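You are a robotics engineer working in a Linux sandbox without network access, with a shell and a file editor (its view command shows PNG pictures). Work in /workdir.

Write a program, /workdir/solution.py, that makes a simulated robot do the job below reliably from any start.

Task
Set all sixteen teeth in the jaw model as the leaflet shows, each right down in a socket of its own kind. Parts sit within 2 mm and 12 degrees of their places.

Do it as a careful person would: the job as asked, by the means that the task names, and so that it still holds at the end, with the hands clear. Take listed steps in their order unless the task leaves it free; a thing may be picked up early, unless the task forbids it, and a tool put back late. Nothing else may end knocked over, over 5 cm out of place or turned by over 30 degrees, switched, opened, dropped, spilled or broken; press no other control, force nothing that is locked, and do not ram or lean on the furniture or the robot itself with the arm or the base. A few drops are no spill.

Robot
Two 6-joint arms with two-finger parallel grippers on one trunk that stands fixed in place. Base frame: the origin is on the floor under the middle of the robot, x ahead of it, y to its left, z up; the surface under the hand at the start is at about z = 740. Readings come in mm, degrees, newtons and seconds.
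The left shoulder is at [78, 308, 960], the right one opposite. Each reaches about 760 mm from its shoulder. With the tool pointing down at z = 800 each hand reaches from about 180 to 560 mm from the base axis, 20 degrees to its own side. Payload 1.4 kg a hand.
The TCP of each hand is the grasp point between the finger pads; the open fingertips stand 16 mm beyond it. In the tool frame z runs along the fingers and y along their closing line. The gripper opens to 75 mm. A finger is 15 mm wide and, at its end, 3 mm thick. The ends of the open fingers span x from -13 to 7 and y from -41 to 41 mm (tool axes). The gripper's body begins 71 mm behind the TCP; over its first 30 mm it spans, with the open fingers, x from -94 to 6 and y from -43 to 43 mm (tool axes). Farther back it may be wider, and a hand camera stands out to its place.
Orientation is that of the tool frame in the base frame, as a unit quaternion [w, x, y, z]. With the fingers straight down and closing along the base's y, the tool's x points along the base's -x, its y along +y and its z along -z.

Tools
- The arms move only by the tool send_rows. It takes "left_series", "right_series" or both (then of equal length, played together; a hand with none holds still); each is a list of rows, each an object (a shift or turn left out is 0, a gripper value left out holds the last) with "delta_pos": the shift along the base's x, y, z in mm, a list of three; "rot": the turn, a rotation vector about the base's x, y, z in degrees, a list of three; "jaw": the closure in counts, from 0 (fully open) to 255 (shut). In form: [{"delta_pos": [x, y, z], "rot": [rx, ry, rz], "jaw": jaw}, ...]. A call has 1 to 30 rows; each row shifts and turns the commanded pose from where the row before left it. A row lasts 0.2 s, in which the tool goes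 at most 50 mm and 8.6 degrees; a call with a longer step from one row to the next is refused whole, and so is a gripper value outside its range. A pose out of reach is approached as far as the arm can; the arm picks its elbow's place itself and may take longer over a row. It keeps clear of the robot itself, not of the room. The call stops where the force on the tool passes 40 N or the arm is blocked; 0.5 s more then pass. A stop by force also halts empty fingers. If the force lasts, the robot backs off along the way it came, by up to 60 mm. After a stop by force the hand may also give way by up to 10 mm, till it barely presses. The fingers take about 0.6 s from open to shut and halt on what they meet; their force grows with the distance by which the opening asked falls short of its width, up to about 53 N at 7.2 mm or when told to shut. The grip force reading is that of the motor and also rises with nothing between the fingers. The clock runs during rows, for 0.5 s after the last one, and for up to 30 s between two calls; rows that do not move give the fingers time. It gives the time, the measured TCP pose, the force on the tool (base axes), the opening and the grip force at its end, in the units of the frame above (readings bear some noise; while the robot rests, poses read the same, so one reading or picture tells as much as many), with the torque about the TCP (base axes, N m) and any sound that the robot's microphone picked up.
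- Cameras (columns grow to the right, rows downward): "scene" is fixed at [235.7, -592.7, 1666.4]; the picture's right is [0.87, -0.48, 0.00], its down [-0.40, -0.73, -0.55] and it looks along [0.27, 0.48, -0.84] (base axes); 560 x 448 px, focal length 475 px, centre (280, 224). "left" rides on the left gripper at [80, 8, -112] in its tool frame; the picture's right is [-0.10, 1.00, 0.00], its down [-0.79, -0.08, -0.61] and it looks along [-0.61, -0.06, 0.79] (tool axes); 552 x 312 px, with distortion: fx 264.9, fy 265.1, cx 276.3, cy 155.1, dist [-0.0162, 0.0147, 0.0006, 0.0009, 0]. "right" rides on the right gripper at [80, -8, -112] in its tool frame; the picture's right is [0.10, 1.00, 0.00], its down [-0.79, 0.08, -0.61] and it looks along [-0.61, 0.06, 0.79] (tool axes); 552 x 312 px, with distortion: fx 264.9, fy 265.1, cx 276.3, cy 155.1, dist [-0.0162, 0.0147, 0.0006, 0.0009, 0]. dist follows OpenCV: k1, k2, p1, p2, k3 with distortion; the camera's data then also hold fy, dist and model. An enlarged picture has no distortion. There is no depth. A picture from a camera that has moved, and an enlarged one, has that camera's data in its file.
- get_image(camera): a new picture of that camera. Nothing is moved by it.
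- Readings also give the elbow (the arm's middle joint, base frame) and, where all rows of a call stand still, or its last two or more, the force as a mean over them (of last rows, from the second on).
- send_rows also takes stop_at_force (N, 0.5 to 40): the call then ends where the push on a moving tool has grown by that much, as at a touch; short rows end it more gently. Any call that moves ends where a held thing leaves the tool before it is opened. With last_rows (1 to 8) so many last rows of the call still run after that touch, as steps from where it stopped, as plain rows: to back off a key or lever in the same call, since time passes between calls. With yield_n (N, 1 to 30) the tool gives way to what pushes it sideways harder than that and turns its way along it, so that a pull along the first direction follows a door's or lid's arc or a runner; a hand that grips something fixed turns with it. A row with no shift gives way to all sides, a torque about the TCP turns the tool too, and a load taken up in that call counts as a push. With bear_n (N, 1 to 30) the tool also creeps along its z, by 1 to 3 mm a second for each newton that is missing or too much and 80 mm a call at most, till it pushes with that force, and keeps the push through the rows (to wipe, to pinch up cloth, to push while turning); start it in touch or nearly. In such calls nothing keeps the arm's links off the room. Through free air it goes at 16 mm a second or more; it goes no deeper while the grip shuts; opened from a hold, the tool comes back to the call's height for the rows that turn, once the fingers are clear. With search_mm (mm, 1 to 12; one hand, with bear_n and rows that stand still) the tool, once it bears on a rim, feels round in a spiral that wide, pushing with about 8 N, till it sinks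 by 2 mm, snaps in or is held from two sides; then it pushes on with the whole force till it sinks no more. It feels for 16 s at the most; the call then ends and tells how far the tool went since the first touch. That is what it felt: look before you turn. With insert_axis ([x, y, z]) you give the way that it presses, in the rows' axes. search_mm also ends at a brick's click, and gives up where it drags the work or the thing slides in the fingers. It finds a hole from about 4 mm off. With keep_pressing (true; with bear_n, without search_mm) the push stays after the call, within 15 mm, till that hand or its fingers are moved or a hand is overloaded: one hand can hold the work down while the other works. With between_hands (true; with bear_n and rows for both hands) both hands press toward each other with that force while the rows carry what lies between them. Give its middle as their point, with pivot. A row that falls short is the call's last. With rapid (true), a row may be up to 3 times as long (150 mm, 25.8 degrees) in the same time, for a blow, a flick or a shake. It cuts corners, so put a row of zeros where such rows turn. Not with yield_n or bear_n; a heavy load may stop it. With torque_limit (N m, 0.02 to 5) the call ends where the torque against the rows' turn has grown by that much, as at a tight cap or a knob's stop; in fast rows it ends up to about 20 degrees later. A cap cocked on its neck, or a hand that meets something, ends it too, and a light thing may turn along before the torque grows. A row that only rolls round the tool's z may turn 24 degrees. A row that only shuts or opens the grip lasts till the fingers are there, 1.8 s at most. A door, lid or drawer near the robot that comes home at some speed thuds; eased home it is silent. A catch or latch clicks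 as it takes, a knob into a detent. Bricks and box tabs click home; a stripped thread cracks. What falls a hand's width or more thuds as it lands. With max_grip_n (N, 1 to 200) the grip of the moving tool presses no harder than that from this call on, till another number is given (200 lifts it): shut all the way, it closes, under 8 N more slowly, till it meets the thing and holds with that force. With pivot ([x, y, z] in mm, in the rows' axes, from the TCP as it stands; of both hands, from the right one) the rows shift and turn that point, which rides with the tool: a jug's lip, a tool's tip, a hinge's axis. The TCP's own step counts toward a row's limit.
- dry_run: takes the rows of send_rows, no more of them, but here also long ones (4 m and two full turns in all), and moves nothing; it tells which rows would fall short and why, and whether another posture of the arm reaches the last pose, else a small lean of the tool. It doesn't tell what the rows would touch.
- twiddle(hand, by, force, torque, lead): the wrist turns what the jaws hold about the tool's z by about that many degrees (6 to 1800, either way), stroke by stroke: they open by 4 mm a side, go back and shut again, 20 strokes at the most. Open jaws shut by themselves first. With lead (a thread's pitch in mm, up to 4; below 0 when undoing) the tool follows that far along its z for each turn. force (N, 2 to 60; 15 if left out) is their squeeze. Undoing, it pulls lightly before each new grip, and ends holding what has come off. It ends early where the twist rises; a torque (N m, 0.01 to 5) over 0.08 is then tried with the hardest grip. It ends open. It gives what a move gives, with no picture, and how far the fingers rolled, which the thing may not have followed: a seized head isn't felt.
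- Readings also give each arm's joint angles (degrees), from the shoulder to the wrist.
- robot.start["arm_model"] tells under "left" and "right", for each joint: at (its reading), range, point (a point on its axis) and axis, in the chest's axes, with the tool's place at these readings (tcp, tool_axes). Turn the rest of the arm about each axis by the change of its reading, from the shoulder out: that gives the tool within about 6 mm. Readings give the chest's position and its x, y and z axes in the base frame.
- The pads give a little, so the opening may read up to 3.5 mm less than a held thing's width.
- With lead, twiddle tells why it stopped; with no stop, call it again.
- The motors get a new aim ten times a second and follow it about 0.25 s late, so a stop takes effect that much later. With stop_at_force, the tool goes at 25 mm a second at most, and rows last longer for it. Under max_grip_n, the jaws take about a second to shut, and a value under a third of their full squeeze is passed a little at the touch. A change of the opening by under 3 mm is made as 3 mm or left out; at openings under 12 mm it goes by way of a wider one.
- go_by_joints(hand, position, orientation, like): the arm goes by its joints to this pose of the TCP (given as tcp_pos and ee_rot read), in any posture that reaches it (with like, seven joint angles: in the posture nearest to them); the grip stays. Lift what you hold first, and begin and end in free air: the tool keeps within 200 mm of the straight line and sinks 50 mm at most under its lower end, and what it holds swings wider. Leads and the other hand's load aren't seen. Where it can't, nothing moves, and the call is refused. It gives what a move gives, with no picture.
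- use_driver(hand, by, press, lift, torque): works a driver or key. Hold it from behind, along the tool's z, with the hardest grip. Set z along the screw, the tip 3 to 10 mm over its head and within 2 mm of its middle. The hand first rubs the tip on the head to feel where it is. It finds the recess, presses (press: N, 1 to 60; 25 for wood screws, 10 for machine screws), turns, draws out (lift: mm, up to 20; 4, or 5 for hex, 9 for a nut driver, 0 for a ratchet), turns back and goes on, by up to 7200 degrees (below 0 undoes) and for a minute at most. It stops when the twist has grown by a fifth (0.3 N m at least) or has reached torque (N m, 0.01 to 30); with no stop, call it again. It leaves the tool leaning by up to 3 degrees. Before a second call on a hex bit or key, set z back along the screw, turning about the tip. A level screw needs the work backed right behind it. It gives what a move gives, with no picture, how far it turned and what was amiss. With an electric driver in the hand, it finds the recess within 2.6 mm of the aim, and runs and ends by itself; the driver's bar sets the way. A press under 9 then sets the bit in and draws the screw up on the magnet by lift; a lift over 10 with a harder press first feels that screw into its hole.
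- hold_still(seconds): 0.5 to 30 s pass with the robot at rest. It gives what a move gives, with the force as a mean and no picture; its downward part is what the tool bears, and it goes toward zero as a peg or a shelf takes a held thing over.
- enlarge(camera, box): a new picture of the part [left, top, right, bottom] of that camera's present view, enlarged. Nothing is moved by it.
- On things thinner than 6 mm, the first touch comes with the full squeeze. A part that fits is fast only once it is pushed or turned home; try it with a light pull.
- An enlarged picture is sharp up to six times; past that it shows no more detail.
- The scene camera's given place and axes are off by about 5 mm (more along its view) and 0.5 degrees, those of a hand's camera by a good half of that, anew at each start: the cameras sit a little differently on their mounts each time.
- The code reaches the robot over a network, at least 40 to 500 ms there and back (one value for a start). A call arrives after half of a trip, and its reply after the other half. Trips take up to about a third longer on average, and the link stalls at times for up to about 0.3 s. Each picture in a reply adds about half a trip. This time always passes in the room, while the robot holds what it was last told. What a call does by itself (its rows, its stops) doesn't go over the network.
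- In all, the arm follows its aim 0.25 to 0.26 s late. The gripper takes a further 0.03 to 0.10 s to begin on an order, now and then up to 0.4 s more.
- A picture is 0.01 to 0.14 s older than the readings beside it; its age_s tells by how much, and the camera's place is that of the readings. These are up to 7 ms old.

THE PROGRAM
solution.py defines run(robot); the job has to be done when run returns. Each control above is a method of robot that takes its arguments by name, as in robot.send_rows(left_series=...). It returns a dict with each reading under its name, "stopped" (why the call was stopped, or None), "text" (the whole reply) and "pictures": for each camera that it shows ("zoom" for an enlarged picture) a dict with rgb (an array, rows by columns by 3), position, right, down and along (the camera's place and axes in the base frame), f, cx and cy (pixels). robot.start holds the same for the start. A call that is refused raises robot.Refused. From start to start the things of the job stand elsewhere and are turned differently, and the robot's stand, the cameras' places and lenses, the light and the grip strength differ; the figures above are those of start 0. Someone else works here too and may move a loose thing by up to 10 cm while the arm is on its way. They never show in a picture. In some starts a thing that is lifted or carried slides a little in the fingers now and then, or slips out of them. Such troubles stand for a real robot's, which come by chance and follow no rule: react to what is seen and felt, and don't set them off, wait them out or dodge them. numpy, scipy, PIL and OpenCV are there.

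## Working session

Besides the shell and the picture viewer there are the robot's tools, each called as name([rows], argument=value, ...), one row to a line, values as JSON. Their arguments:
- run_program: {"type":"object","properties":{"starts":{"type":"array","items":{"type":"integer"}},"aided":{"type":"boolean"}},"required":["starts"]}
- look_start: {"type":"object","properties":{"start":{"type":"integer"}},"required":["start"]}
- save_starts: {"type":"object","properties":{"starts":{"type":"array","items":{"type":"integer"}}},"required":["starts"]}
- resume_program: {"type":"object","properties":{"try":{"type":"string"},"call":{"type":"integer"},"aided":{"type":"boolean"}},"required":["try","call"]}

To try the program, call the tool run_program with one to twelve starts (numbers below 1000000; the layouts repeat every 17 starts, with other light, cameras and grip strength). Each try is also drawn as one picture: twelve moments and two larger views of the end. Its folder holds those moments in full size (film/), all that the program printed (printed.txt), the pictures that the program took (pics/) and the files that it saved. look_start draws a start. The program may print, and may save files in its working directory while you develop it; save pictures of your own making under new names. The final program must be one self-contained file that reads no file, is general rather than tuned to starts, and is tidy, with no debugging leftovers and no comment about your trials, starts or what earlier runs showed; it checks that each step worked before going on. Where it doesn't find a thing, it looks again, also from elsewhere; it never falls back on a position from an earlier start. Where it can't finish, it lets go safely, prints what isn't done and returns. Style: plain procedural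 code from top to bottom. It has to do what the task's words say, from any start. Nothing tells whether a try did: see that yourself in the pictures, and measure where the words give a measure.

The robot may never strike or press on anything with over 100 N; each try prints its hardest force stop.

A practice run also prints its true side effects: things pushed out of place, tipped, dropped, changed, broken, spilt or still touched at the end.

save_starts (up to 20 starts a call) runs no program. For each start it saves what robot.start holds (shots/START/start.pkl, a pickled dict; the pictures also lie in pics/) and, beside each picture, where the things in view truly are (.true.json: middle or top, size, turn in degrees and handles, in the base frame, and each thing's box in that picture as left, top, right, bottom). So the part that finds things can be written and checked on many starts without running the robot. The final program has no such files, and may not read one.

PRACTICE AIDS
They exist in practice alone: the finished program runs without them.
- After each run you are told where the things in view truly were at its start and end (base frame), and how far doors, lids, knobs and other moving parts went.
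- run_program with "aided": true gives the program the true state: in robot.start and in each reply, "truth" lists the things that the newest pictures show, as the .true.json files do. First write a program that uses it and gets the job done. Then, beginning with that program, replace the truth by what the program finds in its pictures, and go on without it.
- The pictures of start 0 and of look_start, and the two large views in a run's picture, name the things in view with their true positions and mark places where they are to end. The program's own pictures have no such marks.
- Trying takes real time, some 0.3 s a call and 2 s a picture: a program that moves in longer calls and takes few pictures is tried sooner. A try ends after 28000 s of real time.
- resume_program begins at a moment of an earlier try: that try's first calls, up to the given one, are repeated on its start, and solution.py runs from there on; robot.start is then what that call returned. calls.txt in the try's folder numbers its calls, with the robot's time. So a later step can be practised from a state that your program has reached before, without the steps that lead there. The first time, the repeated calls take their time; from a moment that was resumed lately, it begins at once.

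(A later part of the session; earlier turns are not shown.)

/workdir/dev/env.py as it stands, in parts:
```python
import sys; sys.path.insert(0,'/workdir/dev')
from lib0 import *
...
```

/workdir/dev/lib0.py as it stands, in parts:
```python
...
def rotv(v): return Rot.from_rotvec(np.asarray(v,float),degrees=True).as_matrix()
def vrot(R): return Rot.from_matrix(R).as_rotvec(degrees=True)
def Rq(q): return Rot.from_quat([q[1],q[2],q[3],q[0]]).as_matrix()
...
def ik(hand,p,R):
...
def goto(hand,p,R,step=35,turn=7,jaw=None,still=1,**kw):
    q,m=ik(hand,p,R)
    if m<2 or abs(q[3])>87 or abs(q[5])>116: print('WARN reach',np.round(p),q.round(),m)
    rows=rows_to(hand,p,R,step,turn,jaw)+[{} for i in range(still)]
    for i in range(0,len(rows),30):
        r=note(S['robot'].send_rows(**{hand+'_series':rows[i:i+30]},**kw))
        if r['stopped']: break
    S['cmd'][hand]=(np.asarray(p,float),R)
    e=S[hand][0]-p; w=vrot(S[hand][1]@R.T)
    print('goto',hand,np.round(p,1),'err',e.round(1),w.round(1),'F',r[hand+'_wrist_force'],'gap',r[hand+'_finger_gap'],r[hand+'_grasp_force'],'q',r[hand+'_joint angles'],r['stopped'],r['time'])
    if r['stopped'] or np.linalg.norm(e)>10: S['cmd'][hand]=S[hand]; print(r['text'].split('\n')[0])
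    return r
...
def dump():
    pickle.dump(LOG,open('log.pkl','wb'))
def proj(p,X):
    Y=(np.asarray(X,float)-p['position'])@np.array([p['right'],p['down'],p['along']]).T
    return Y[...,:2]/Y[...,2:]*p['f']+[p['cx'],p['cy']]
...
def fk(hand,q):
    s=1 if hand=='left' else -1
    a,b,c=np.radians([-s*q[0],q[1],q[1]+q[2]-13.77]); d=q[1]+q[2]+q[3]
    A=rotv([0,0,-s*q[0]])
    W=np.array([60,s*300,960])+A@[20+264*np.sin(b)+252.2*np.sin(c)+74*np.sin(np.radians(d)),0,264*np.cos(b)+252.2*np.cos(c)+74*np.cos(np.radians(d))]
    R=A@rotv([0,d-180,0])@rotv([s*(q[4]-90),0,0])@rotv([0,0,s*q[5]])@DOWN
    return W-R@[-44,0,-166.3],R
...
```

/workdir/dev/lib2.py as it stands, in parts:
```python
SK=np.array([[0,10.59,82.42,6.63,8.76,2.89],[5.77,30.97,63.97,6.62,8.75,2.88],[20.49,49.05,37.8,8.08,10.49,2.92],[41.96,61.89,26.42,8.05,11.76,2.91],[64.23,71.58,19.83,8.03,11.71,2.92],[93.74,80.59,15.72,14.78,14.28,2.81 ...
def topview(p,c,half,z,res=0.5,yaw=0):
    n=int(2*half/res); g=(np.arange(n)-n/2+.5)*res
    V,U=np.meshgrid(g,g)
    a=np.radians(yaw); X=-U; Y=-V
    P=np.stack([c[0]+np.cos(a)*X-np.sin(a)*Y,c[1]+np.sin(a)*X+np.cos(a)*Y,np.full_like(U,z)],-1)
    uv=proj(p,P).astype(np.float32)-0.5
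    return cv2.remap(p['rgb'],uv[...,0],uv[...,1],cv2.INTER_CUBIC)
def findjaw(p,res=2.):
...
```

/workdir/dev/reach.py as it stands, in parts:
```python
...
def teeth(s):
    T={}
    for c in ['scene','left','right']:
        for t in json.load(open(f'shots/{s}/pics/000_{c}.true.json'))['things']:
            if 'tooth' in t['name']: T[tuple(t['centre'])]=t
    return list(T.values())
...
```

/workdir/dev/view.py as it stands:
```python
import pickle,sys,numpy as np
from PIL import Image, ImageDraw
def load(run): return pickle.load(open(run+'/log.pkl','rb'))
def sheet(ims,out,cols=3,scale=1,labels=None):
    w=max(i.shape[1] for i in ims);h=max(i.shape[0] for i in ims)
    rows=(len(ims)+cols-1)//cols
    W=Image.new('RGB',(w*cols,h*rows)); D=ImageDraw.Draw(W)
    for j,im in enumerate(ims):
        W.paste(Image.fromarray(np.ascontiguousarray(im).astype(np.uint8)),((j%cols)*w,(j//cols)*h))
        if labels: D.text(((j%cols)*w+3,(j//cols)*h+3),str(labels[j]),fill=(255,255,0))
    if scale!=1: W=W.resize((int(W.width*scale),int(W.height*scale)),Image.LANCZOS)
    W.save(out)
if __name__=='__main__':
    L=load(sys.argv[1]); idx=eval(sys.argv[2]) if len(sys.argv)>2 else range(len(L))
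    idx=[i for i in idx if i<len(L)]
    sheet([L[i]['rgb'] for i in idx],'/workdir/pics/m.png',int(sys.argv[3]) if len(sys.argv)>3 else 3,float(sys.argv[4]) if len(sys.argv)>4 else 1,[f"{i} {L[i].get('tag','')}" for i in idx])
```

View /workdir/pics/m.png

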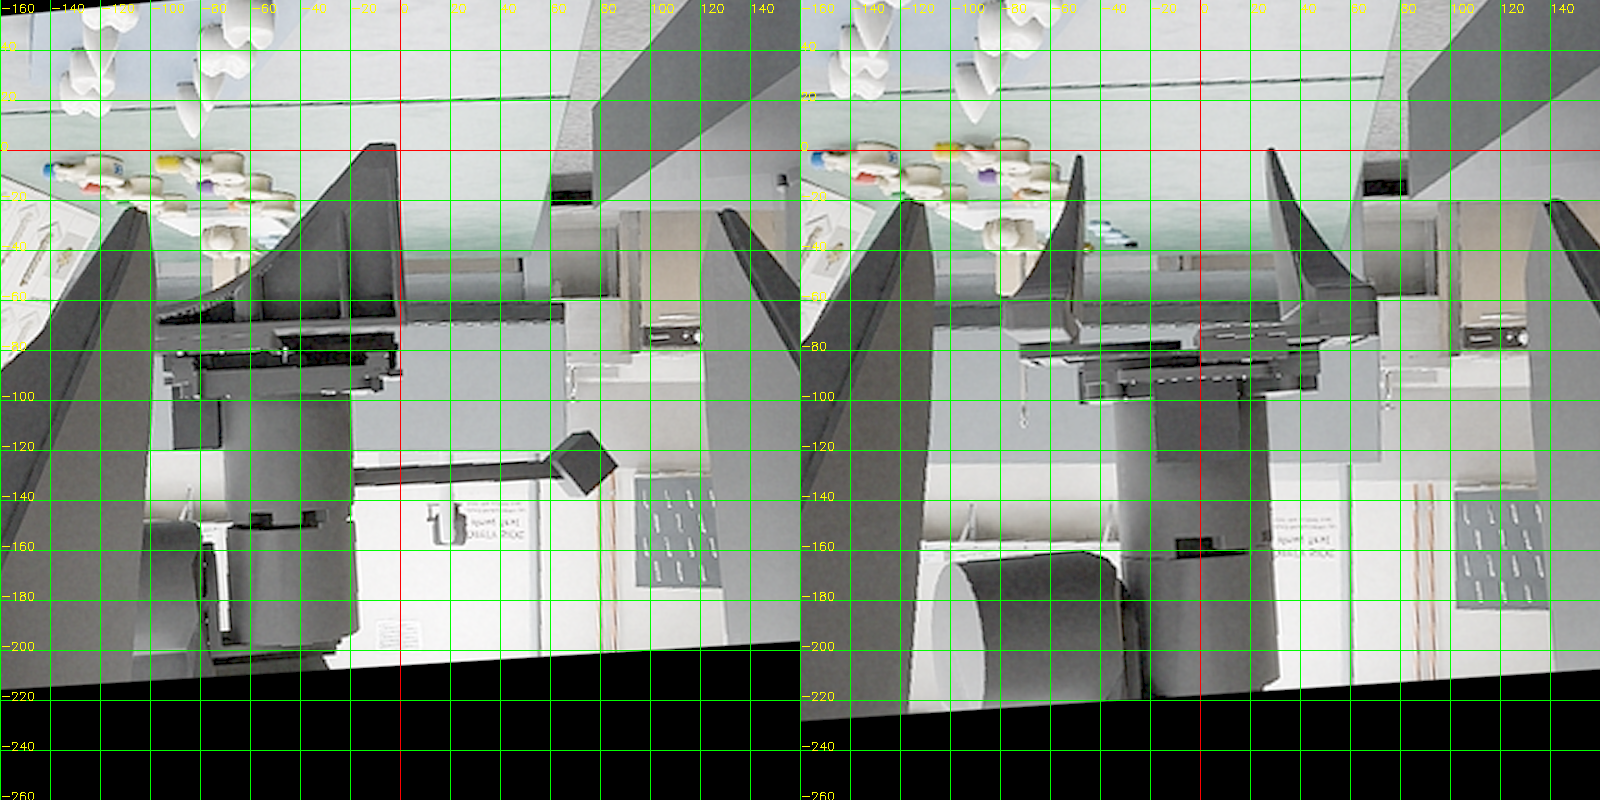

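```bash
cd /workdir; cat > dev/kin1.py <<'E'
import sys; sys.path.insert(0,'/workdir/dev')
from lib0 import *
from view import *
from scipy.optimize import least_squares
from scipy import ndimage as ndi
exec(open('dev/lib2.py').read())
np.set_printoptions(suppress=True,linewidth=170)
T=np.linspace(0,2*np.pi,32,endpoint=False)
def contour(SK):
    P=[];N=[]
    for s in (1,-1):
        for x,y,d,a,b,n in SK:
            r=(np.abs(np.cos(T))**n+np.abs(np.sin(T))**n)**(-1/n)
            u,v=r*np.cos(T),r*np.sin(T)
            nn=np.stack([np.sign(u)*np.abs(u)**(n-1)/a,np.sign(v)*np.abs(v)**(n-1)/b,0*u],1); nn/=np.linalg.norm(nn,axis=1)[:,None]
            R=rotv([0,0,d])
            P.append((np.stack([a*u,b*v,0*u],1)@R.T+[x,y,0])*[1,s,1]); N.append(nn@R.T*[1,s,1])
    return np.concatenate(P),np.concatenate(N)
P,N=contour(SK)
def cam(p,pose,X):
    Y=X@rotv(pose[:3]).T+pose[3:]
    return Y[:,:2]/Y[:,2:]*p['f']+[p['cx'],p['cy']]
def edges(p,pose,rng):
    uv=cam(p,pose,P); t=cam(p,pose,P+.1*np.cross([0,0,1],N))-uv
    n=np.stack([t[:,1],-t[:,0]],1); n/=np.linalg.norm(n,axis=1)[:,None]; n*=np.sign(((cam(p,pose,P+.1*N)-uv)*n).sum(1))[:,None]
    s=np.arange(-rng-3,rng+3.01,.25); G=(uv[:,None]+n[:,None]*s[None,:,None]-.5).astype(np.float32)
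    im=cv2.GaussianBlur(p['rgb'].astype(np.float32),(0,0),.5)
    V=cv2.remap(im,G[...,0],G[...,1],cv2.INTER_CUBIC)
    g=ndi.gaussian_filter1d(V[...,1],2,axis=1,order=1)
    k=g[:,12:-12].argmax(1)+12; i=np.arange(len(k)); a,b=V[i,k-7],V[i,k+7]
    ok=(a[:,0]>1.3*a[:,1])&(b[:,0]>1.15*b[:,1])&(b[:,1]>a[:,1]+30)&(b[:,1]>90)&(a[:,0]>35)&(k>12)&(k<len(s)-13)
    return ok,uv+n*s[k][:,None],n
def fit(p,oj,RJ):
    C=Rot.from_matrix(np.array([p['right'],p['down'],p['along']])).as_matrix()
    g=p['rgb'][...,1].astype(float); r=p['rgb'][...,0].astype(float); c=[]
    for dx in range(-30,31,3):
      for dy in range(-30,31,3):
        pose=np.r_[vrot(C@RJ),C@(oj+[dx,dy,0]-p['position'])]
        f=lambda X,im:ndi.map_coordinates(im,cam(p,pose,X)[:,::-1].T-.5,order=0)
        sc=((f(P+2*N,g)-f(P-2*N,g))*(f(P+2*N,r)>1.15*f(P+2*N,g))*(f(P-2*N,r)>1.3*f(P-2*N,g))).sum()
        c.append((sc,pose))
    best=None
    for sc,pose in sorted(c,key=lambda c:-c[0])[:5]:
      for rng in (8,6,4,3,2):
        ok,e,n=edges(p,pose,rng)
        if ok.sum()<10: break
        pose=least_squares(lambda q:((cam(p,q,P[ok])-e[ok])*n[ok]).sum(1),pose,loss='cauchy',f_scale=rng/4).x
      res=np.abs(((cam(p,pose,P[ok])-e[ok])*n[ok]).sum(1)); k=(res<.7).sum()
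      if best is None or k>best[0]: best=(k,np.median(res),pose,ok,e,n)
    return best,C
if __name__=='__main__':
  out={}
  for s in (0,2,7,16):
    L=load(f'runs/008_start{s}'); o,yaw=findjaw(L[2]); RJ=rotv([0,0,yaw]); out[s]=[]
    for i,p in enumerate(L):
        if p['tag']!='jaw': continue
        b,C=fit(p,o,RJ); q=b[2]
        R=C.T@rotv(q[:3]); oo=p['position']+C.T@q[3:]
        print(s,i,p['cam'],b[0],round(b[1],2),(oo-o).round(1),vrot(R@RJ.T).round(2))
        out[s].append(dict(i=i,cam=p['cam'],k=b[0],pose=q,P=P[b[3]],e=b[4][b[3]],n=b[5][b[3]],f=p['f'],c=[p['cx'],p['cy']],C=C,pos=p['position'],state=p['state'],o=o,yaw=yaw))
  pickle.dump(out,open('dev/kin1.pkl','wb'))
E
time python3 dev/kin1.py
```

```text
jaw 2436.5 [508.7785545  -56.86615192] -8.0
0 3 scene 512 0.0 [ 0.2  1.6 -1. ] [-0.09 -0.51  0.41]
0 12 left 253 0.08 [  7.1 -24.6  14.1] [-2.74 -1.89  3.35]
0 13 left 327 0.01 [  9.2 -25.4  13.2] [-2.89 -1.98  3.29]
0 14 left 69 0.46 [ 25.4 -16.4  11.6] [ 0.88 -2.75  3.61]
0 15 left 54 0.29 [ 30.  -27.3   2.4] [-2.2   1.15 -2.99]
0 16 left 91 0.5 [ 14.5 -30.7  -3.6] [-4.22 -4.52  0.86]
0 17 left 191 0.49 [  3.5 -22.5  14.7] [ 1.   -0.55  2.72]
0 18 left 159 0.01 [  6.9 -23.2  13.4] [-2.33 -1.53  3.28]
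0 19 left 64 0.5 [ 31.8 -14.4  12.9] [ 3.63 -2.09  4.23]
0 20 left 214 0.02 [  5.2 -24.6  14.8] [-2.56 -1.67  3.25]
0 21 left 339 0.03 [  4.9 -27.8  14.4] [-2.91 -1.66  3.18]
0 22 left 111 0.55 [ -0.7 -23.3  14.9] [2.31 0.15 2.51]
0 23 left 115 0.3 [  8.6 -24.1  11.3] [ 1.23 -0.92  3.75]
0 24 left 164 0.16 [  2.  -23.5  13.1] [-1.64 -1.28  3.4 ]
0 33 right 362 0.32 [-9.7 -1.  14.1] [2.16 1.45 0.44]
0 34 right 434 0.24 [-11.1  -4.8  12.8] [1.9  1.44 1.09]
0 35 right 385 0.25 [-11.4  -1.2   7.9] [1.84 2.03 0.56]
0 36 right 327 0.24 [-8.5 -8.8 12.3] [ 1.48  1.86 -0.36]
0 37 right 363 0.32 [-9.9 -2.4 10.7] [1.93 1.88 0.53]
0 38 right 354 0.45 [-9.3 -1.2 11.4] [1.91 1.73 0.58]
0 39 right 428 0.24 [-5.2 -3.1 16.5] [ 2.33  1.53 -0.02]
0 40 right 76 0.5 [-31.3  25.2  -8.4] [ 2.65 -1.52 -0.16]
0 41 right 395 0.25 [-10.6  -2.    9.7] [1.89 1.94 0.72]
0 42 right 461 0.26 [-9.3 -6.6 13. ] [1.99 1.54 0.65]
0 43 right 413 0.32 [-10.3  -3.9  15.8] [2.11 1.31 0.32]
0 44 right 438 0.25 [-10.1  -3.9  15.1] [2.07 1.5  0.22]
0 45 right 395 0.28 [-10.6  -6.1  13.4] [1.98 1.23 0.81]
jaw 2285.499755859375 [540.30442415  23.02754058] 5.0
2 3 scene 389 0.03 [-1.3 -0.6 -0.2] [-0.13 -0.22 -0.76]
2 12 left 325 0.01 [-18.1   3.2   6.8] [-0.7  -0.92 -5.04]
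2 13 left 393 0.01 [-18.4   5.8   8.1] [ 0.37 -1.59 -4.75]
2 14 left 373 0.01 [-19.2   1.7   8.5] [-0.45 -1.44 -5.  ]
2 15 left 440 0.01 [-22.9   6.1   5.4] [-0.11  0.81 -4.54]
2 16 left 360 0.01 [-17.5   5.9   7.4] [-0.41 -1.13 -4.85]
2 17 left 449 0.01 [-22.    5.4   5.9] [ 0.03  0.73 -4.53]
2 18 left 401 0.03 [-17.4   4.7   9.7] [-0.9  -2.68 -4.64]
2 19 left 392 0.01 [-19.    3.3   6.9] [-0.74 -1.   -5.01]
2 20 left 398 0.01 [-16.4   3.3   7.2] [-0.94 -1.22 -4.8 ]
2 21 left 411 0.01 [-16.5   4.8   8.8] [-0.68 -2.3  -4.75]
2 22 left 441 0.03 [-17.1   1.8  10.4] [-1.55 -2.96 -4.27]
2 23 left 418 0.01 [-18.6   6.1   7.7] [ 0.6  -0.74 -4.75]
2 24 left 372 0.01 [-18.3   4.7   8.5] [-0.84 -2.11 -4.78]
2 33 right 64 0.64 [17.7 18.3  7.5] [-2.58  4.4   1.27]
2 34 right 138 0.54 [-11.3  22.9  14.4] [-2.54 -1.25 -3.1 ]
2 35 right 69 0.4 [22.5 16.8  3.3] [-3.13  4.07  0.57]
2 36 right 80 0.67 [14.5 22.9  2.9] [-2.73  2.87  1.1 ]
2 37 right 76 0.5 [-6.2  4.6 30.3] [0.45 4.38 3.25]
2 38 right 65 0.67 [ 1.8  4.2 24.6] [-0.96  4.37  3.2 ]
2 39 right 68 0.51 [13.  15.7  8.9] [-2.01  2.51  1.76]
2 40 right 143 0.51 [-16.6  20.2  19.1] [-3.88  0.35 -2.83]
2 41 right 148 0.53 [-15.9  16.7  20.4] [-4.11  0.61 -2.85]
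2 42 right 93 0.49 [18.2 18.4  5.5] [-2.46  1.91  2.1 ]
2 43 right 76 0.54 [17.4 24.8  0.6] [-2.45  2.26  2.2 ]
2 44 right 133 0.57 [-19.3  22.7  18.5] [-3.26  0.27 -2.86]
2 45 right 109 0.39 [ 0.2 26.8  5.6] [-5.67 -2.04 -6.27]
jaw 2429.0 [486.3763419  112.64624835] 14.0
7 3 scene 471 0.01 [ 0.1 -0.2 -1.2] [ 0.15 -0.29 -0.61]
7 12 left 402 0.24 [ 0.8 12.3 -1.9] [ 1.79 -4.89 -3.98]
7 13 left 94 0.38 [13.1 -6.9 -2.6] [-5.22 -5.61 -3.01]
7 14 left 433 0.0 [ 5.4 -1.4  9.5] [ 0.96 -5.   -3.56]
7 15 left 272 0.02 [-2.6  0.8  2.5] [ 1.84 -5.21 -3.73]
7 16 left 288 0.01 [0.7 0.9 2.2] [ 1.55 -5.05 -3.85]
7 17 left 438 0.01 [ 2.5 10.4 -1.5] [ 1.67 -5.19 -3.69]
7 18 left 273 0.01 [ 0.5 -1.7  4.1] [ 1.39 -4.97 -3.78]
7 19 left 298 0.01 [ 1.2 -0.6  7.1] [ 1.71 -5.12 -3.16]
7 20 left 278 0.01 [4.1 2.7 1.7] [ 1.6  -5.15 -3.65]
7 21 left 156 0.01 [-0.3  3.1  9.7] [ 2.93 -5.07 -1.92]
7 22 left 325 0.01 [-2.   0.9  1.8] [ 2.44 -5.09 -3.08]
7 23 left 287 0.01 [-11.2   0.4   3.8] [ 2.28 -4.78 -3.81]
7 24 left 217 0.02 [-3.2  1.5  7. ] [ 2.61 -5.02 -2.75]
7 33 right 343 0.01 [-15.5  19.1  10.8] [ 1.07 -1.61  0.91]
7 34 right 320 0.01 [-13.2  21.2  11.8] [ 0.73 -1.11  0.9 ]
7 35 right 395 0.01 [-13.1  19.9  10. ] [ 0.87 -1.09  0.82]
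7 36 right 413 0.01 [-12.7  20.6  11.3] [ 1.05 -1.26  0.83]
7 37 right 245 0.02 [-12.3  19.3  11.8] [ 0.87 -1.38  0.78]
7 38 right 305 0.01 [-11.3  20.5  12.4] [ 0.71 -1.12  0.88]
7 39 right 309 0.02 [-11.2  18.1  11.9] [ 0.51 -1.35  0.74]
7 40 right 367 0.0 [-13.4  19.6   9.7] [ 0.56 -1.04  0.94]
7 41 right 299 0.01 [-11.7  19.9  10.8] [ 0.91 -1.05  0.78]
7 42 right 432 0.0 [-14.7  19.3  10.5] [ 0.96 -1.21  0.8 ]
7 43 right 317 0.01 [-12.1  20.2  10.8] [ 0.6  -0.97  0.85]
7 44 right 343 0.24 [-10.8  18.2  11.3] [ 0.55 -1.12  0.68]
7 45 right 366 0.24 [-10.9  18.3  11.5] [ 0.69 -1.23  0.7 ]
jaw 2453.5 [510.43824837 -63.63772294] -6.0
16 3 scene 467 0.0 [ 4.9  6.7 -8.4] [-0.41 -0.32 -0.09]
16 12 left 424 0.01 [-4.7 -0.5  6.8] [ 0.5   0.37 -1.73]
16 13 left 345 0.01 [-6.  -1.9  5.8] [ 0.39 -0.25 -1.55]
16 14 left 329 0.01 [-7.1 -2.2  5.6] [ 0.07 -0.18 -1.73]
16 15 left 333 0.01 [-6.4 -2.9  6.3] [ 0.22 -0.04 -1.9 ]
16 16 left 383 0.01 [-8.6 -2.7  6.5] [-0.26 -0.49 -1.62]
16 17 left 362 0.01 [-9.2 -4.7  6.3] [-0.1  -0.37 -1.85]
16 18 left 376 0.01 [-10.1  -5.2   6.5] [-0.46 -0.57 -1.64]
16 19 left 372 0.01 [-3.5 -0.2  8. ] [ 0.5   0.08 -1.29]
16 20 left 323 0.01 [-7.9 -3.3  6. ] [-0.13 -0.33 -1.75]
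16 21 left 358 0.02 [-8.7 -5.4  6.8] [-0.14 -0.29 -1.97]
16 22 left 347 0.01 [-7.6 -3.4  5.9] [ 0.15 -0.28 -1.81]
16 23 left 405 0.01 [-5.6 -2.6  8.7] [ 0.41 -0.09 -1.6 ]
16 24 left 374 0.01 [-6.2 -3.2  7. ] [-0.09 -0.38 -1.59]
16 33 right 241 0.24 [ 2.6 16.2 12.6] [ 2.8  -3.67  0.01]
16 34 right 303 0.24 [ 4.6 15.2 11.4] [ 2.35 -3.85 -0.33]
16 35 right 364 0.25 [ 2.7 11.3 19.5] [ 1.97 -3.95 -0.32]
16 36 right 268 0.24 [ 5.6 12.6 12.5] [ 2.14 -3.82 -0.28]
16 37 right 386 0.24 [-0.2 14.8 17.7] [ 1.94 -3.93 -0.06]
16 38 right 374 0.23 [ 0.4 15.5 14. ] [ 2.82 -3.5  -0.26]
16 39 right 317 0.04 [-3.7 16.1  8.8] [ 2.01 -3.52 -0.4 ]
16 40 right 133 0.5 [-1.4 11.2 18.5] [-3.81  0.44  0.13]
16 41 right 148 0.44 [ 2.3 11.5 15.3] [-3.81 -0.32 -0.13]
16 42 right 383 0.22 [7.9 7.9 8.4] [ 2.   -4.3  -0.27]
16 43 right 384 0.25 [-0.3 12.5 12.4] [ 1.23 -4.05 -0.37]
16 44 right 253 0.24 [ 0.5 14.8 14.8] [ 2.71 -3.72 -0.23]
16 45 right 448 0.27 [ 0.9 13.6 19.3] [ 1.85 -3.91 -0.33]
real	0m28.560s
user	0m28.484s
sys	0m0.114s
```

```bash
cd /workdir; cat > dev/kin2.py <<'E'
import sys; sys.path.insert(0,'/workdir/dev')
from kin1 import *
def refine(p,pose,rs=(8,6,4,3,2)):
    for rng in rs:
        ok,e,n=edges(p,pose,rng)
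        if ok.sum()<10: return 0,pose,ok,e,n
        pose=least_squares(lambda q:((cam(p,q,P[ok])-e[ok])*n[ok]).sum(1),pose,loss='cauchy',f_scale=rng/4).x
    res=np.abs(((cam(p,pose,P[ok])-e[ok])*n[ok]).sum(1))
    return (res<.7).sum(),pose,ok,e,n
D=pickle.load(open('dev/kin1.pkl','rb')); rng=np.random.default_rng(0)
for s in D:
    L=load(f'runs/008_start{s}')
    for h in ('left','right'):
        ds=[d for d in D[s] if d['cam']==h]
        for it in range(3):
          for d in ds:
            if d['k']>240: continue
            p=L[d['i']]; best=max(ds,key=lambda d:d['k'])
            R=best['C'].T@rotv(best['pose'][:3]); oo=best['pos']+best['C'].T@best['pose'][3:]
            for t in range(25):
                pose=np.r_[vrot(d['C']@rotv(rng.normal(0,1 if best['k']>240 else 3,3))@R),d['C']@(oo+rng.normal(0,5,3)-d['pos'])]
                k,q,ok,e,n=refine(p,pose)
                if k>d['k']: d.update(k=k,pose=q,P=P[ok],e=e[ok],n=n[ok])
                if k>240: break
        for d in ds:
            R=d['C'].T@rotv(d['pose'][:3]); oo=d['pos']+d['C'].T@d['pose'][3:]
            if s in (0,2): print(s,h,d['k'],(oo-d['o']).round(1),vrot(R@rotv([0,0,-d['yaw']])).round(2),d['state'][h+'_joint angles'])
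pickle.dump(D,open('dev/kin2.pkl','wb'))
E
time python3 dev/kin2.py
```

```text
0 left 253 [  7.1 -24.6  14.1] [-2.74 -1.89  3.35] [33.5, 43.2, 0.0, 62.9, 52.2, 91.0, -22.0]
0 left 327 [  9.2 -25.4  13.2] [-2.89 -1.98  3.29] [35.5, 56.0, 0.0, 35.2, 68.2, 95.6, 13.1]
0 left 289 [  2.3 -24.7  14.7] [-2.28 -1.41  3.32] [27.4, 53.0, 0.0, 51.4, 50.9, 71.9, -48.1]
0 left 171 [  1.9 -26.7  15.2] [-2.58 -1.45  3.14] [31.0, 51.5, 0.0, 55.0, 47.3, 78.6, -29.2]
0 left 306 [  5.1 -22.8  12.6] [-1.44 -1.21  3.08] [20.4, 54.7, 0.0, 44.1, 66.1, 62.0, -45.4]
0 left 367 [  5.9 -22.9  17. ] [-4.02 -1.92  3.11] [43.5, 44.4, 0.0, 65.3, 43.1, 110.6, 36.1]
0 left 165 [  6.9 -23.2  13.4] [-2.32 -1.54  3.29] [27.6, 51.4, 0.0, 53.1, 53.9, 78.5, -12.5]
0 left 207 [  8.6 -27.   12.7] [-1.52 -1.88  2.89] [20.5, 59.3, 0.0, 31.2, 73.9, 68.9, -62.3]
0 left 216 [  5.2 -24.7  14.7] [-2.57 -1.69  3.27] [32.3, 44.6, 0.0, 65.3, 48.0, 84.2, -16.8]
0 left 339 [  4.9 -27.8  14.4] [-2.91 -1.66  3.18] [33.5, 52.7, 0.0, 46.2, 53.4, 88.0, -10.8]
0 left 298 [  4.7 -24.7  16.4] [-3.81 -1.85  3.13] [40.6, 49.4, 0.0, 60.0, 40.1, 105.2, 18.0]
0 left 263 [  6.  -22.6  16.8] [-2.88 -1.31  3.26] [33.2, 37.4, 0.0, 78.2, 36.6, 82.5, -5.0]
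0 left 239 [  1.8 -23.2  13.4] [-1.77 -1.2   3.21] [23.3, 53.5, 0.0, 49.5, 57.3, 63.1, -62.4]
0 right 362 [-9.7 -1.  14.1] [2.16 1.45 0.44] [18.7, 39.4, 0.0, 62.6, 68.1, 84.5, -4.8]
0 right 434 [-11.1  -4.8  12.8] [1.9  1.44 1.09] [20.2, 33.5, 0.0, 85.4, 33.0, 81.0, -15.5]
0 right 385 [-11.4  -1.2   7.9] [1.84 2.03 0.56] [34.4, 44.1, 0.0, 61.0, 58.3, 113.5, 36.4]
0 right 327 [-8.5 -8.8 12.3] [ 1.48  1.86 -0.36] [31.0, 56.0, 0.0, 44.8, 79.9, 101.1, -79.6]
0 right 363 [-9.9 -2.4 10.7] [1.93 1.88 0.53] [27.0, 28.0, 0.0, 85.3, 44.4, 98.7, 28.4]
0 right 354 [-9.3 -1.2 11.4] [1.91 1.73 0.58] [23.6, 24.7, 0.0, 89.2, 44.1, 92.9, 28.1]
0 right 428 [-5.2 -3.1 16.5] [ 2.33  1.53 -0.02] [19.1, 60.3, 0.0, 31.6, 81.7, 80.6, 81.8]
0 right 285 [-6.3 -7.6 16.7] [ 2.5   1.1  -0.03] [11.1, 44.9, 0.0, 60.5, 69.2, 64.2, -81.6]
0 right 395 [-10.6  -2.    9.7] [1.89 1.94 0.72] [31.7, 41.7, 0.0, 67.4, 52.4, 104.6, 29.0]
0 right 461 [-9.3 -6.6 13. ] [1.99 1.54 0.65] [18.9, 27.7, 0.0, 93.2, 35.4, 72.0, -29.4]
0 right 413 [-10.3  -3.9  15.8] [2.11 1.31 0.32] [14.8, 49.0, 0.0, 47.9, 70.0, 80.0, -23.7]
0 right 438 [-10.1  -3.9  15.1] [2.07 1.5  0.22] [19.4, 54.9, 0.0, 40.2, 75.8, 78.4, -22.5]
0 right 395 [-10.6  -6.1  13.4] [1.98 1.23 0.81] [16.0, 29.8, 0.0, 85.6, 38.5, 80.6, -34.2]
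2 left 325 [-18.1   3.2   6.8] [-0.7  -0.92 -5.04] [27.0, 54.7, 0.0, 40.2, 70.0, 91.1, 12.4]
2 left 393 [-18.4   5.8   8.1] [ 0.37 -1.59 -4.75] [22.7, 28.6, 0.0, 90.7, 28.5, 90.2, -9.6]
2 left 373 [-19.2   1.7   8.5] [-0.45 -1.44 -5.  ] [22.7, 36.6, 0.0, 73.3, 48.5, 87.3, -31.6]
2 left 440 [-22.9   6.1   5.4] [-0.11  0.81 -4.54] [37.7, 58.5, 0.0, 35.4, 76.8, 116.7, 82.9]
2 left 360 [-17.5   5.9   7.4] [-0.41 -1.13 -4.85] [24.9, 44.7, 0.0, 56.9, 58.0, 91.9, 3.5]
2 left 449 [-22.    5.4   5.9] [ 0.03  0.73 -4.53] [37.8, 54.6, 0.0, 43.5, 70.6, 118.4, 52.9]
2 left 401 [-17.4   4.7   9.7] [-0.9  -2.68 -4.64] [16.0, 51.2, 0.0, 54.5, 53.1, 67.2, -59.1]
2 left 392 [-19.    3.3   6.9] [-0.74 -1.   -5.01] [26.2, 50.7, 0.0, 46.9, 68.0, 89.6, 38.6]
2 left 398 [-16.4   3.3   7.2] [-0.94 -1.22 -4.8 ] [25.5, 55.5, 0.0, 38.8, 71.3, 87.1, -17.3]
2 left 411 [-16.5   4.8   8.8] [-0.68 -2.3  -4.75] [20.2, 47.3, 0.0, 62.8, 45.8, 74.1, -38.9]
2 left 441 [-17.1   1.8  10.4] [-1.55 -2.96 -4.27] [10.2, 59.0, 0.0, 35.9, 75.7, 59.7, -57.3]
2 left 418 [-18.6   6.1   7.7] [ 0.6  -0.74 -4.75] [31.9, 33.9, 0.0, 83.3, 32.2, 104.8, 25.7]
2 left 372 [-18.3   4.7   8.5] [-0.84 -2.11 -4.78] [17.2, 47.3, 0.0, 59.5, 54.3, 74.9, -22.8]
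2 right 343 [-10.8  22.5  17.8] [ 2.17 -2.52 -3.59] [29.2, 47.1, 0.0, 55.6, 53.0, 94.2, -11.5]
2 right 420 [-11.4  23.2  18.4] [ 3.07 -3.04 -3.32] [37.3, 62.9, 0.0, 32.7, 60.4, 115.5, 50.1]
2 right 360 [-10.   19.6  17.2] [ 1.82 -2.28 -3.71] [28.3, 48.2, 0.0, 53.1, 60.1, 84.1, -8.5]
2 right 453 [-12.2  19.2  17.2] [ 1.55 -2.24 -3.74] [25.6, 47.5, 0.0, 57.6, 57.1, 80.1, -46.7]
2 right 359 [-13.2  22.7  19.5] [ 2.57 -2.47 -3.51] [33.2, 43.5, 0.0, 65.5, 43.6, 98.1, 2.2]
2 right 375 [-10.9  20.2  19.9] [ 2.55 -2.28 -3.73] [29.3, 43.3, 0.0, 66.4, 40.0, 94.0, 9.0]
2 right 404 [-14.9  21.8  18.3] [ 2.28 -2.04 -3.53] [29.1, 49.4, 0.0, 57.8, 42.7, 85.3, -7.3]
2 right 418 [-10.5  21.2  18. ] [ 2.54 -2.67 -3.56] [34.4, 50.5, 0.0, 47.7, 60.6, 101.4, 35.3]
2 right 412 [-8.5 18.3 18.3] [ 2.33 -2.52 -3.77] [31.6, 45.0, 0.0, 56.9, 57.0, 96.0, 35.6]
2 right 464 [-13.9  18.3  18.9] [ 1.88 -1.84 -3.63] [27.4, 41.0, 0.0, 72.3, 40.6, 75.6, -21.2]
2 right 403 [-12.1  22.1  17.8] [ 1.97 -2.25 -3.65] [26.3, 46.7, 0.0, 57.2, 47.8, 85.7, -25.3]
2 right 375 [-13.6  23.6  18.2] [ 2.94 -2.63 -3.46] [37.8, 52.9, 0.0, 48.3, 53.6, 108.2, 19.7]
2 right 308 [-12.2  19.5  19.9] [ 2.48 -2.39 -3.71] [31.9, 43.1, 0.0, 70.2, 39.8, 95.4, 4.4]
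real	0m16.792s
user	0m15.560s
sys	0m1.427s
```

```bash
cd /workdir; cat > dev/kin3.py <<'E'
import sys; sys.path.insert(0,'/workdir/dev')
from kin1 import *
D=pickle.load(open('dev/kin2.pkl','rb'))
def q6(st,h): q=np.array(st[h+'_joint angles']); return q[[0,1,3,4,5,6]]
for s in D:
    L=load(f'runs/008_start{s}')
    for h in ('left','right'):
        ds=[d for d in D[s] if d['cam']==h and d['k']>150]
        for d in ds:
            st=d['state']; d['p']=np.array(st[h+'_tcp_pos']); d['R']=Rq(st[h+'_ee_rot']); d['q']=ik(h,d['p'],d['R'])[0]
            d['mR']=d['R'].T@d['C'].T; d['mp']=(d['pos']-d['p'])@d['R']
            # camera pose in jaw frame
            Rc=rotv(d['pose'][:3]); d['jR']=Rc.T; d['jp']=-Rc.T@d['pose'][3:]
            j=d['i']; d['dq']=d['q']-ik(h,np.array(L[j-1]['state'][h+'_tcp_pos']),Rq(L[j-1]['state'][h+'_ee_rot']))[0]
        def model(x,d,mode):
            q=d['q']+x[:6]
            if mode>=1: q=q+x[16:22]*np.sign(d['dq'])
            if mode>=2:
                b,c,e=np.radians([q[1],q[1]+q[2]-13.77,q[1]+q[2]+q[3]])
                q=q+np.r_[0,x[22]*np.sin(b)+x[23]*np.sin(c),x[24]*np.sin(c),x[25]*np.sin(e),x[26]*np.cos(np.radians(q[4])),0]
            p,R=fk(h,q); cp=p+R@(d['mp']+x[6:9]); cR=R@rotv(x[9:12])@d['mR']
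            J=rotv([0,0,d['yaw']+x[15]]); return J.T@(cp-d['o']-x[12:15]),J.T@cR
        def res(x,mode):
            r=[]
            for d in ds:
                cp,cR=model(x,d,mode); pt=np.array([0,0,200.])
                r+=[(cp+cR@pt-d['jp']-d['jR']@pt),vrot(cR@d['jR'].T)*4]
            return np.r_[np.ravel(r),x[:6]/3*.5,x[6:9]/6*.5,x[9:12]/.5*.5,x[12:15]/5*.5,x[15]/.6*.5,x[16:22]*.5,x[22:]*.5]
        for mode in (0,1,2):
            r=least_squares(res,np.zeros(27),args=(mode,)); e=r.fun[:6*len(ds)].reshape(-1,6)
            print(s,h,mode,'rms',e[:,:3].std(0).round(2),(e[:,3:].std(0)/4).round(2),'q',r.x[:6].round(1),'cam',r.x[6:9].round(1),r.x[9:12].round(1),'jaw',r.x[12:16].round(1),r.x[16:22].round(2) if mode==1 else r.x[22:].round(2) if mode==2 else '')
E
time python3 dev/kin3.py
```

```text
0 left 0 rms [0.76 0.91 0.66] [0.08 0.08 0.14] q [-0.8  0.4 -0.6  3.5  0.3 -3.4] cam [ 6.4  1.  -3.7] [ 0.2 -0.1  0.1] jaw [-9.1 -0.8  8.2  0.9] 
0 left 1 rms [0.65 0.77 0.4 ] [0.07 0.08 0.14] q [-0.8  1.2 -1.5  3.5  0.3 -3.4] cam [ 6.3  0.9 -4.6] [ 0.2 -0.1  0.1] jaw [-7.5 -1.9  6.4  0.9] [-0.08  0.15  0.44  0.3  -0.06 -0.07]
0 left 2 rms [0.58 0.75 0.37] [0.05 0.08 0.13] q [-0.8  1.8 -0.5  3.5  0.3 -3.4] cam [ 6.6  1.  -2.2] [ 0.2 -0.4  0.1] jaw [-7.  -2.2  2.9  0.8] [-0.26 -0.26 -1.05  0.14  0.8 ]
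0 right 0 rms [0.54 0.7  0.59] [0.12 0.07 0.13] q [ 0.8 -0.   0.9 -1.5  2.5 -0.2] cam [-1.4 -2.7  6.3] [-0.  -0.1  0. ] jaw [-1.1 -7.6  2.4  0.8] 
0 right 1 rms [0.35 0.3  0.56] [0.11 0.08 0.07] q [ 0.8  0.2  0.6 -1.4  2.6 -0.1] cam [-1.4 -2.3  5.3] [ 0.  -0.1  0. ] jaw [-1.  -6.9  3.4  0.7] [-0.1  -0.04 -0.06 -0.07  0.01  0.  ]
0 right 2 rms [0.32 0.31 0.52] [0.1  0.08 0.06] q [ 0.8  0.   0.8 -1.2  2.6 -0.1] cam [-1.4 -2.2  5.7] [ 0.  -0.2  0. ] jaw [-2.  -7.3  5.2  0.7] [ 0.36 -0.42 -0.08  0.22  0.23]
2 left 0 rms [0.46 0.63 0.57] [0.04 0.06 0.09] q [-0.6  0.3  0.1  0.7  1.4  3.8] cam [ 1.3 -1.6 -1.6] [ 0.1  0.2 -0.1] jaw [-18.7  12.7   3.8  -0.3] 
2 left 1 rms [0.39 0.28 0.45] [0.04 0.06 0.04] q [-0.6  0.7 -0.1  0.5  1.4  3.7] cam [ 1.8 -1.3 -2.5] [ 0.1  0.2 -0.1] jaw [-18.   12.8   2.6  -0.3] [-0.09 -0.01  0.07  0.08  0.01 -0.02]
2 left 2 rms [0.36 0.26 0.41] [0.04 0.03 0.03] q [-0.6  0.3 -0.2  0.5  1.4  3.7] cam [ 2.1 -1.3 -0.9] [ 0.1  0.1 -0.1] jaw [-18.1  12.9   1.   -0.3] [-0.03  0.47  0.14  0.41  0.49]
2 right 0 rms [0.44 0.6  0.44] [0.08 0.05 0.08] q [-1.1  1.7 -1.   2.5 -0.4 -3. ] cam [ 4.6 -1.4  5. ] [-0.2 -0.  -0.1] jaw [-20.1   1.7  -2.8  -1.8] 
2 right 1 rms [0.33 0.37 0.29] [0.07 0.06 0.04] q [-1.3  2.3 -1.9  2.8 -0.4 -3.1] cam [ 4.1 -1.2  1.1] [-0.2 -0.  -0.1] jaw [-19.3   1.8   0.1  -1.7] [-0.09  0.02  0.09  0.02 -0.02 -0.03]
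2 right 2 rms [0.33 0.34 0.26] [0.06 0.07 0.04] q [-1.3  2.8 -1.2  2.8 -0.4 -3.1] cam [ 4.2 -1.2  1.9] [-0.2 -0.1 -0.1] jaw [-19.3   1.7  -1.2  -1.7] [-0.12 -0.33 -0.63 -0.06  0.41]
7 left 0 rms [1.08 0.92 0.73] [0.15 0.09 0.14] q [-1.9  0.3  1.3  2.7 -3.2  1.9] cam [5.  3.7 1.8] [-0.2 -0.3 -0.1] jaw [-25.4  10.6  -4.7  -0. ] 
7 left 1 rms [1.08 0.9  0.67] [0.11 0.09 0.1 ] q [-1.8  0.7  0.8  2.9 -3.2  2. ] cam [5.1 3.6 0.2] [-0.2 -0.3 -0.1] jaw [-24.3   9.7  -3.5   0. ] [-0.1  -0.02  0.04  0.03 -0.1  -0.03]
7 left 2 rms [1.04 0.92 0.56] [0.11 0.1  0.1 ] q [-1.8  1.5  2.1  2.9 -3.2  2.1] cam [5.2 3.6 1.1] [-0.2 -0.3 -0.1] jaw [-24.3   9.4  -4.    0.1] [ 0.31 -1.03 -1.43  0.06  0.17]
7 right 0 rms [0.4  0.7  0.37] [0.07 0.05 0.08] q [-1.   0.1  0.7  0.5  0.3  1. ] cam [ 3.4 -2.8 -0.4] [-0.1  0.1  0.1] jaw [-9.6  3.1  3.3 -1.3] 
7 right 1 rms [0.28 0.22 0.36] [0.05 0.04 0.04] q [-1.   0.4  0.4  0.5  0.4  1.1] cam [ 3.1 -2.9 -1. ] [-0.   0.1  0.1] jaw [-9.1  4.3  2.9 -1.4] [-0.08 -0.01  0.   -0.01 -0.03 -0.02]
7 right 2 rms [0.26 0.21 0.34] [0.04 0.03 0.03] q [-1.   0.7  0.3  0.5  0.4  1.2] cam [ 3.3 -3.   0.6] [-0.  -0.   0.1] jaw [-8.8  4.5  0.9 -1.4] [-0.15 -0.03  0.03  0.3   0.5 ]
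16 left 0 rms [0.58 0.96 0.88] [0.09 0.08 0.15] q [-0.6  0.3 -0.2 -0.2  0.3  0.7] cam [ 2.2  3.  -4.4] [ 0.2  0.2 -0.1] jaw [-3.   5.6  7.8 -0.4] 
16 left 1 rms [0.5  0.49 0.81] [0.07 0.08 0.13] q [-0.4  1.  -0.5 -0.6  0.3  1.1] cam [ 2.6  2.6 -5.1] [ 0.1  0.3 -0.1] jaw [-2.4  3.2  4.1 -0.2] [-0.11 -0.08 -0.04  0.01 -0.01 -0.08]
16 left 2 rms [0.47 0.46 0.81] [0.06 0.08 0.1 ] q [-0.4  1.8 -0.4 -0.7  0.3  1. ] cam [ 2.8  2.8 -2.8] [ 0.1 -0.  -0.1] jaw [-1.4  2.8 -0.6 -0.2] [-0.42 -0.11 -0.2  -0.02  0.68]
16 right 0 rms [1.33 0.9  0.77] [0.17 0.07 0.16] q [-0.6  1.2 -1.2  4.5  0.3 -0.3] cam [ 4.3 -0.3 -2.1] [ 0.2 -0.1 -0. ] jaw [-17.9  -3.    6.8  -0.7] 
16 right 1 rms [1.01 0.57 0.61] [0.16 0.08 0.15] q [-0.6  1.9 -2.1  4.7  0.2 -0.1] cam [ 4.6  0.  -2.6] [ 0.3 -0.1 -0. ] jaw [-16.2  -1.3   5.6  -0.8] [-0.14  0.03  0.19  0.11 -0.06 -0.03]
16 right 2 rms [0.88 0.54 0.54] [0.11 0.09 0.14] q [-0.5  3.3  0.5  4.   0.2 -0.2] cam [ 4.9 -0.2 -0.3] [ 0.3 -0.1  0. ] jaw [-15.   -0.9  -1.2  -0.8] [-0.36 -0.72 -2.31 -0.49  0.67]
real	0m7.553s
user	0m7.669s
sys	0m0.076s
```

```bash
cd /workdir; cat > dev/lays.py <<'E'
import sys; sys.path.insert(0,'/workdir/dev')
from lib0 import *
from view import *
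from reach import teeth
exec(open('dev/lib2.py').read())
JP=pickle.load(open('dev/jawposes.pkl','rb')); JP=dict(JP) if isinstance(JP,dict) else dict(enumerate(JP))
JP[7]=(np.array([486.4,112.6]),13.5); JP[16]=(np.array([512,-61]),-6)
LAY={'left':['mol','inc','pre','wis','can','mol','inc','pre'],'right':['pre','mol','inc','can','wis','inc','pre','mol']}
H=np.array([[x,y] for y in (-33,33) for x in (-87,-29,29,87)])
out={}; ims=[]
for s in range(17):
    T=teeth(s); o,yaw=JP[s]; out[s]={'jaw':np.r_[o[:2],yaw]}
    for h,sg in (('left',1),('right',-1)):
        ts=[t for t in T if (t['centre'][1]-o[1])*sg>0]; a=np.median([t['yaw'] for t in ts]); R=rotv([0,0,a])[:2,:2]
        best=None
        for t in ts:
            for i,k in enumerate(LAY[h]):
                if k in t['name'][:3]:
                    c=np.array(t['centre'][:2])-R@H[i]
                    e=sum(min(np.linalg.norm(c+R@H[j]-u['centre'][:2]) for j in range(8) if LAY[h][j]==u['name'][:3]) for u in ts)
                    if best is None or e<best[0]: best=(e,c)
        out[s][h]=np.r_[best[1],a]; 
    print(s,len(T),{k:v.round().tolist() for k,v in out[s].items()})
    st=pickle.load(open(f'shots/{s}/start.pkl','rb'))
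    ims.append(topview(st['pictures']['scene'],(520,0),700,760,3.2)[110:330])
pickle.dump(out,open('dev/layouts.pkl','wb'))
sheet(ims,'pics/m.png',4,1,list(range(17)))
E
python3 dev/lays.py
```

```text
0 16 {'jaw': [509.0, -57.0, -8.0], 'left': [600.0, 234.0, -91.0], 'right': [420.0, -358.0, -74.0]}
1 16 {'jaw': [494.0, -4.0, -4.0], 'left': [472.0, 292.0, -121.0], 'right': [477.0, -328.0, -84.0]}
2 16 {'jaw': [538.0, 23.0, 5.0], 'left': [541.0, 329.0, -79.0], 'right': [501.0, -275.0, -79.0]}
3 16 {'jaw': [470.0, -125.0, -14.0], 'left': [585.0, 161.0, -72.0], 'right': [384.0, -390.0, -116.0]}
4 16 {'jaw': [494.0, -53.0, -5.0], 'left': [509.0, 222.0, -92.0], 'right': [528.0, -374.0, -85.0]}
5 16 {'jaw': [494.0, 64.0, 3.0], 'left': [564.0, 366.0, -63.0], 'right': [524.0, -274.0, -81.0]}
6 15 {'jaw': [504.0, 69.0, 5.0], 'left': [454.0, 354.0, -113.0], 'right': [518.0, -226.0, -90.0]}
7 16 {'jaw': [486.0, 113.0, 14.0], 'left': [467.0, 448.0, -41.0], 'right': [470.0, -176.0, -88.0]}
8 16 {'jaw': [495.0, -63.0, -9.0], 'left': [484.0, 245.0, -102.0], 'right': [361.0, -324.0, -101.0]}
9 16 {'jaw': [495.0, 87.0, 9.0], 'left': [551.0, 394.0, -97.0], 'right': [470.0, -200.0, -109.0]}
10 16 {'jaw': [516.0, -59.0, -5.0], 'left': [560.0, 265.0, -85.0], 'right': [511.0, -335.0, -122.0]}
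11 16 {'jaw': [488.0, 107.0, 12.0], 'left': [407.0, 412.0, -42.0], 'right': [477.0, -176.0, -66.0]}
12 16 {'jaw': [500.0, -5.0, 1.0], 'left': [545.0, 259.0, -94.0], 'right': [469.0, -284.0, -105.0]}
13 16 {'jaw': [498.0, 120.0, 13.0], 'left': [489.0, 438.0, -88.0], 'right': [533.0, -182.0, -96.0]}
14 16 {'jaw': [490.0, -81.0, -12.0], 'left': [584.0, 192.0, -83.0], 'right': [475.0, -381.0, -124.0]}
15 16 {'jaw': [510.0, 18.0, -3.0], 'left': [533.0, 294.0, -103.0], 'right': [575.0, -304.0, -103.0]}
16 16 {'jaw': [512, -61, -6], 'left': [519.0, 245.0, -127.0], 'right': [426.0, -358.0, -120.0]}
```

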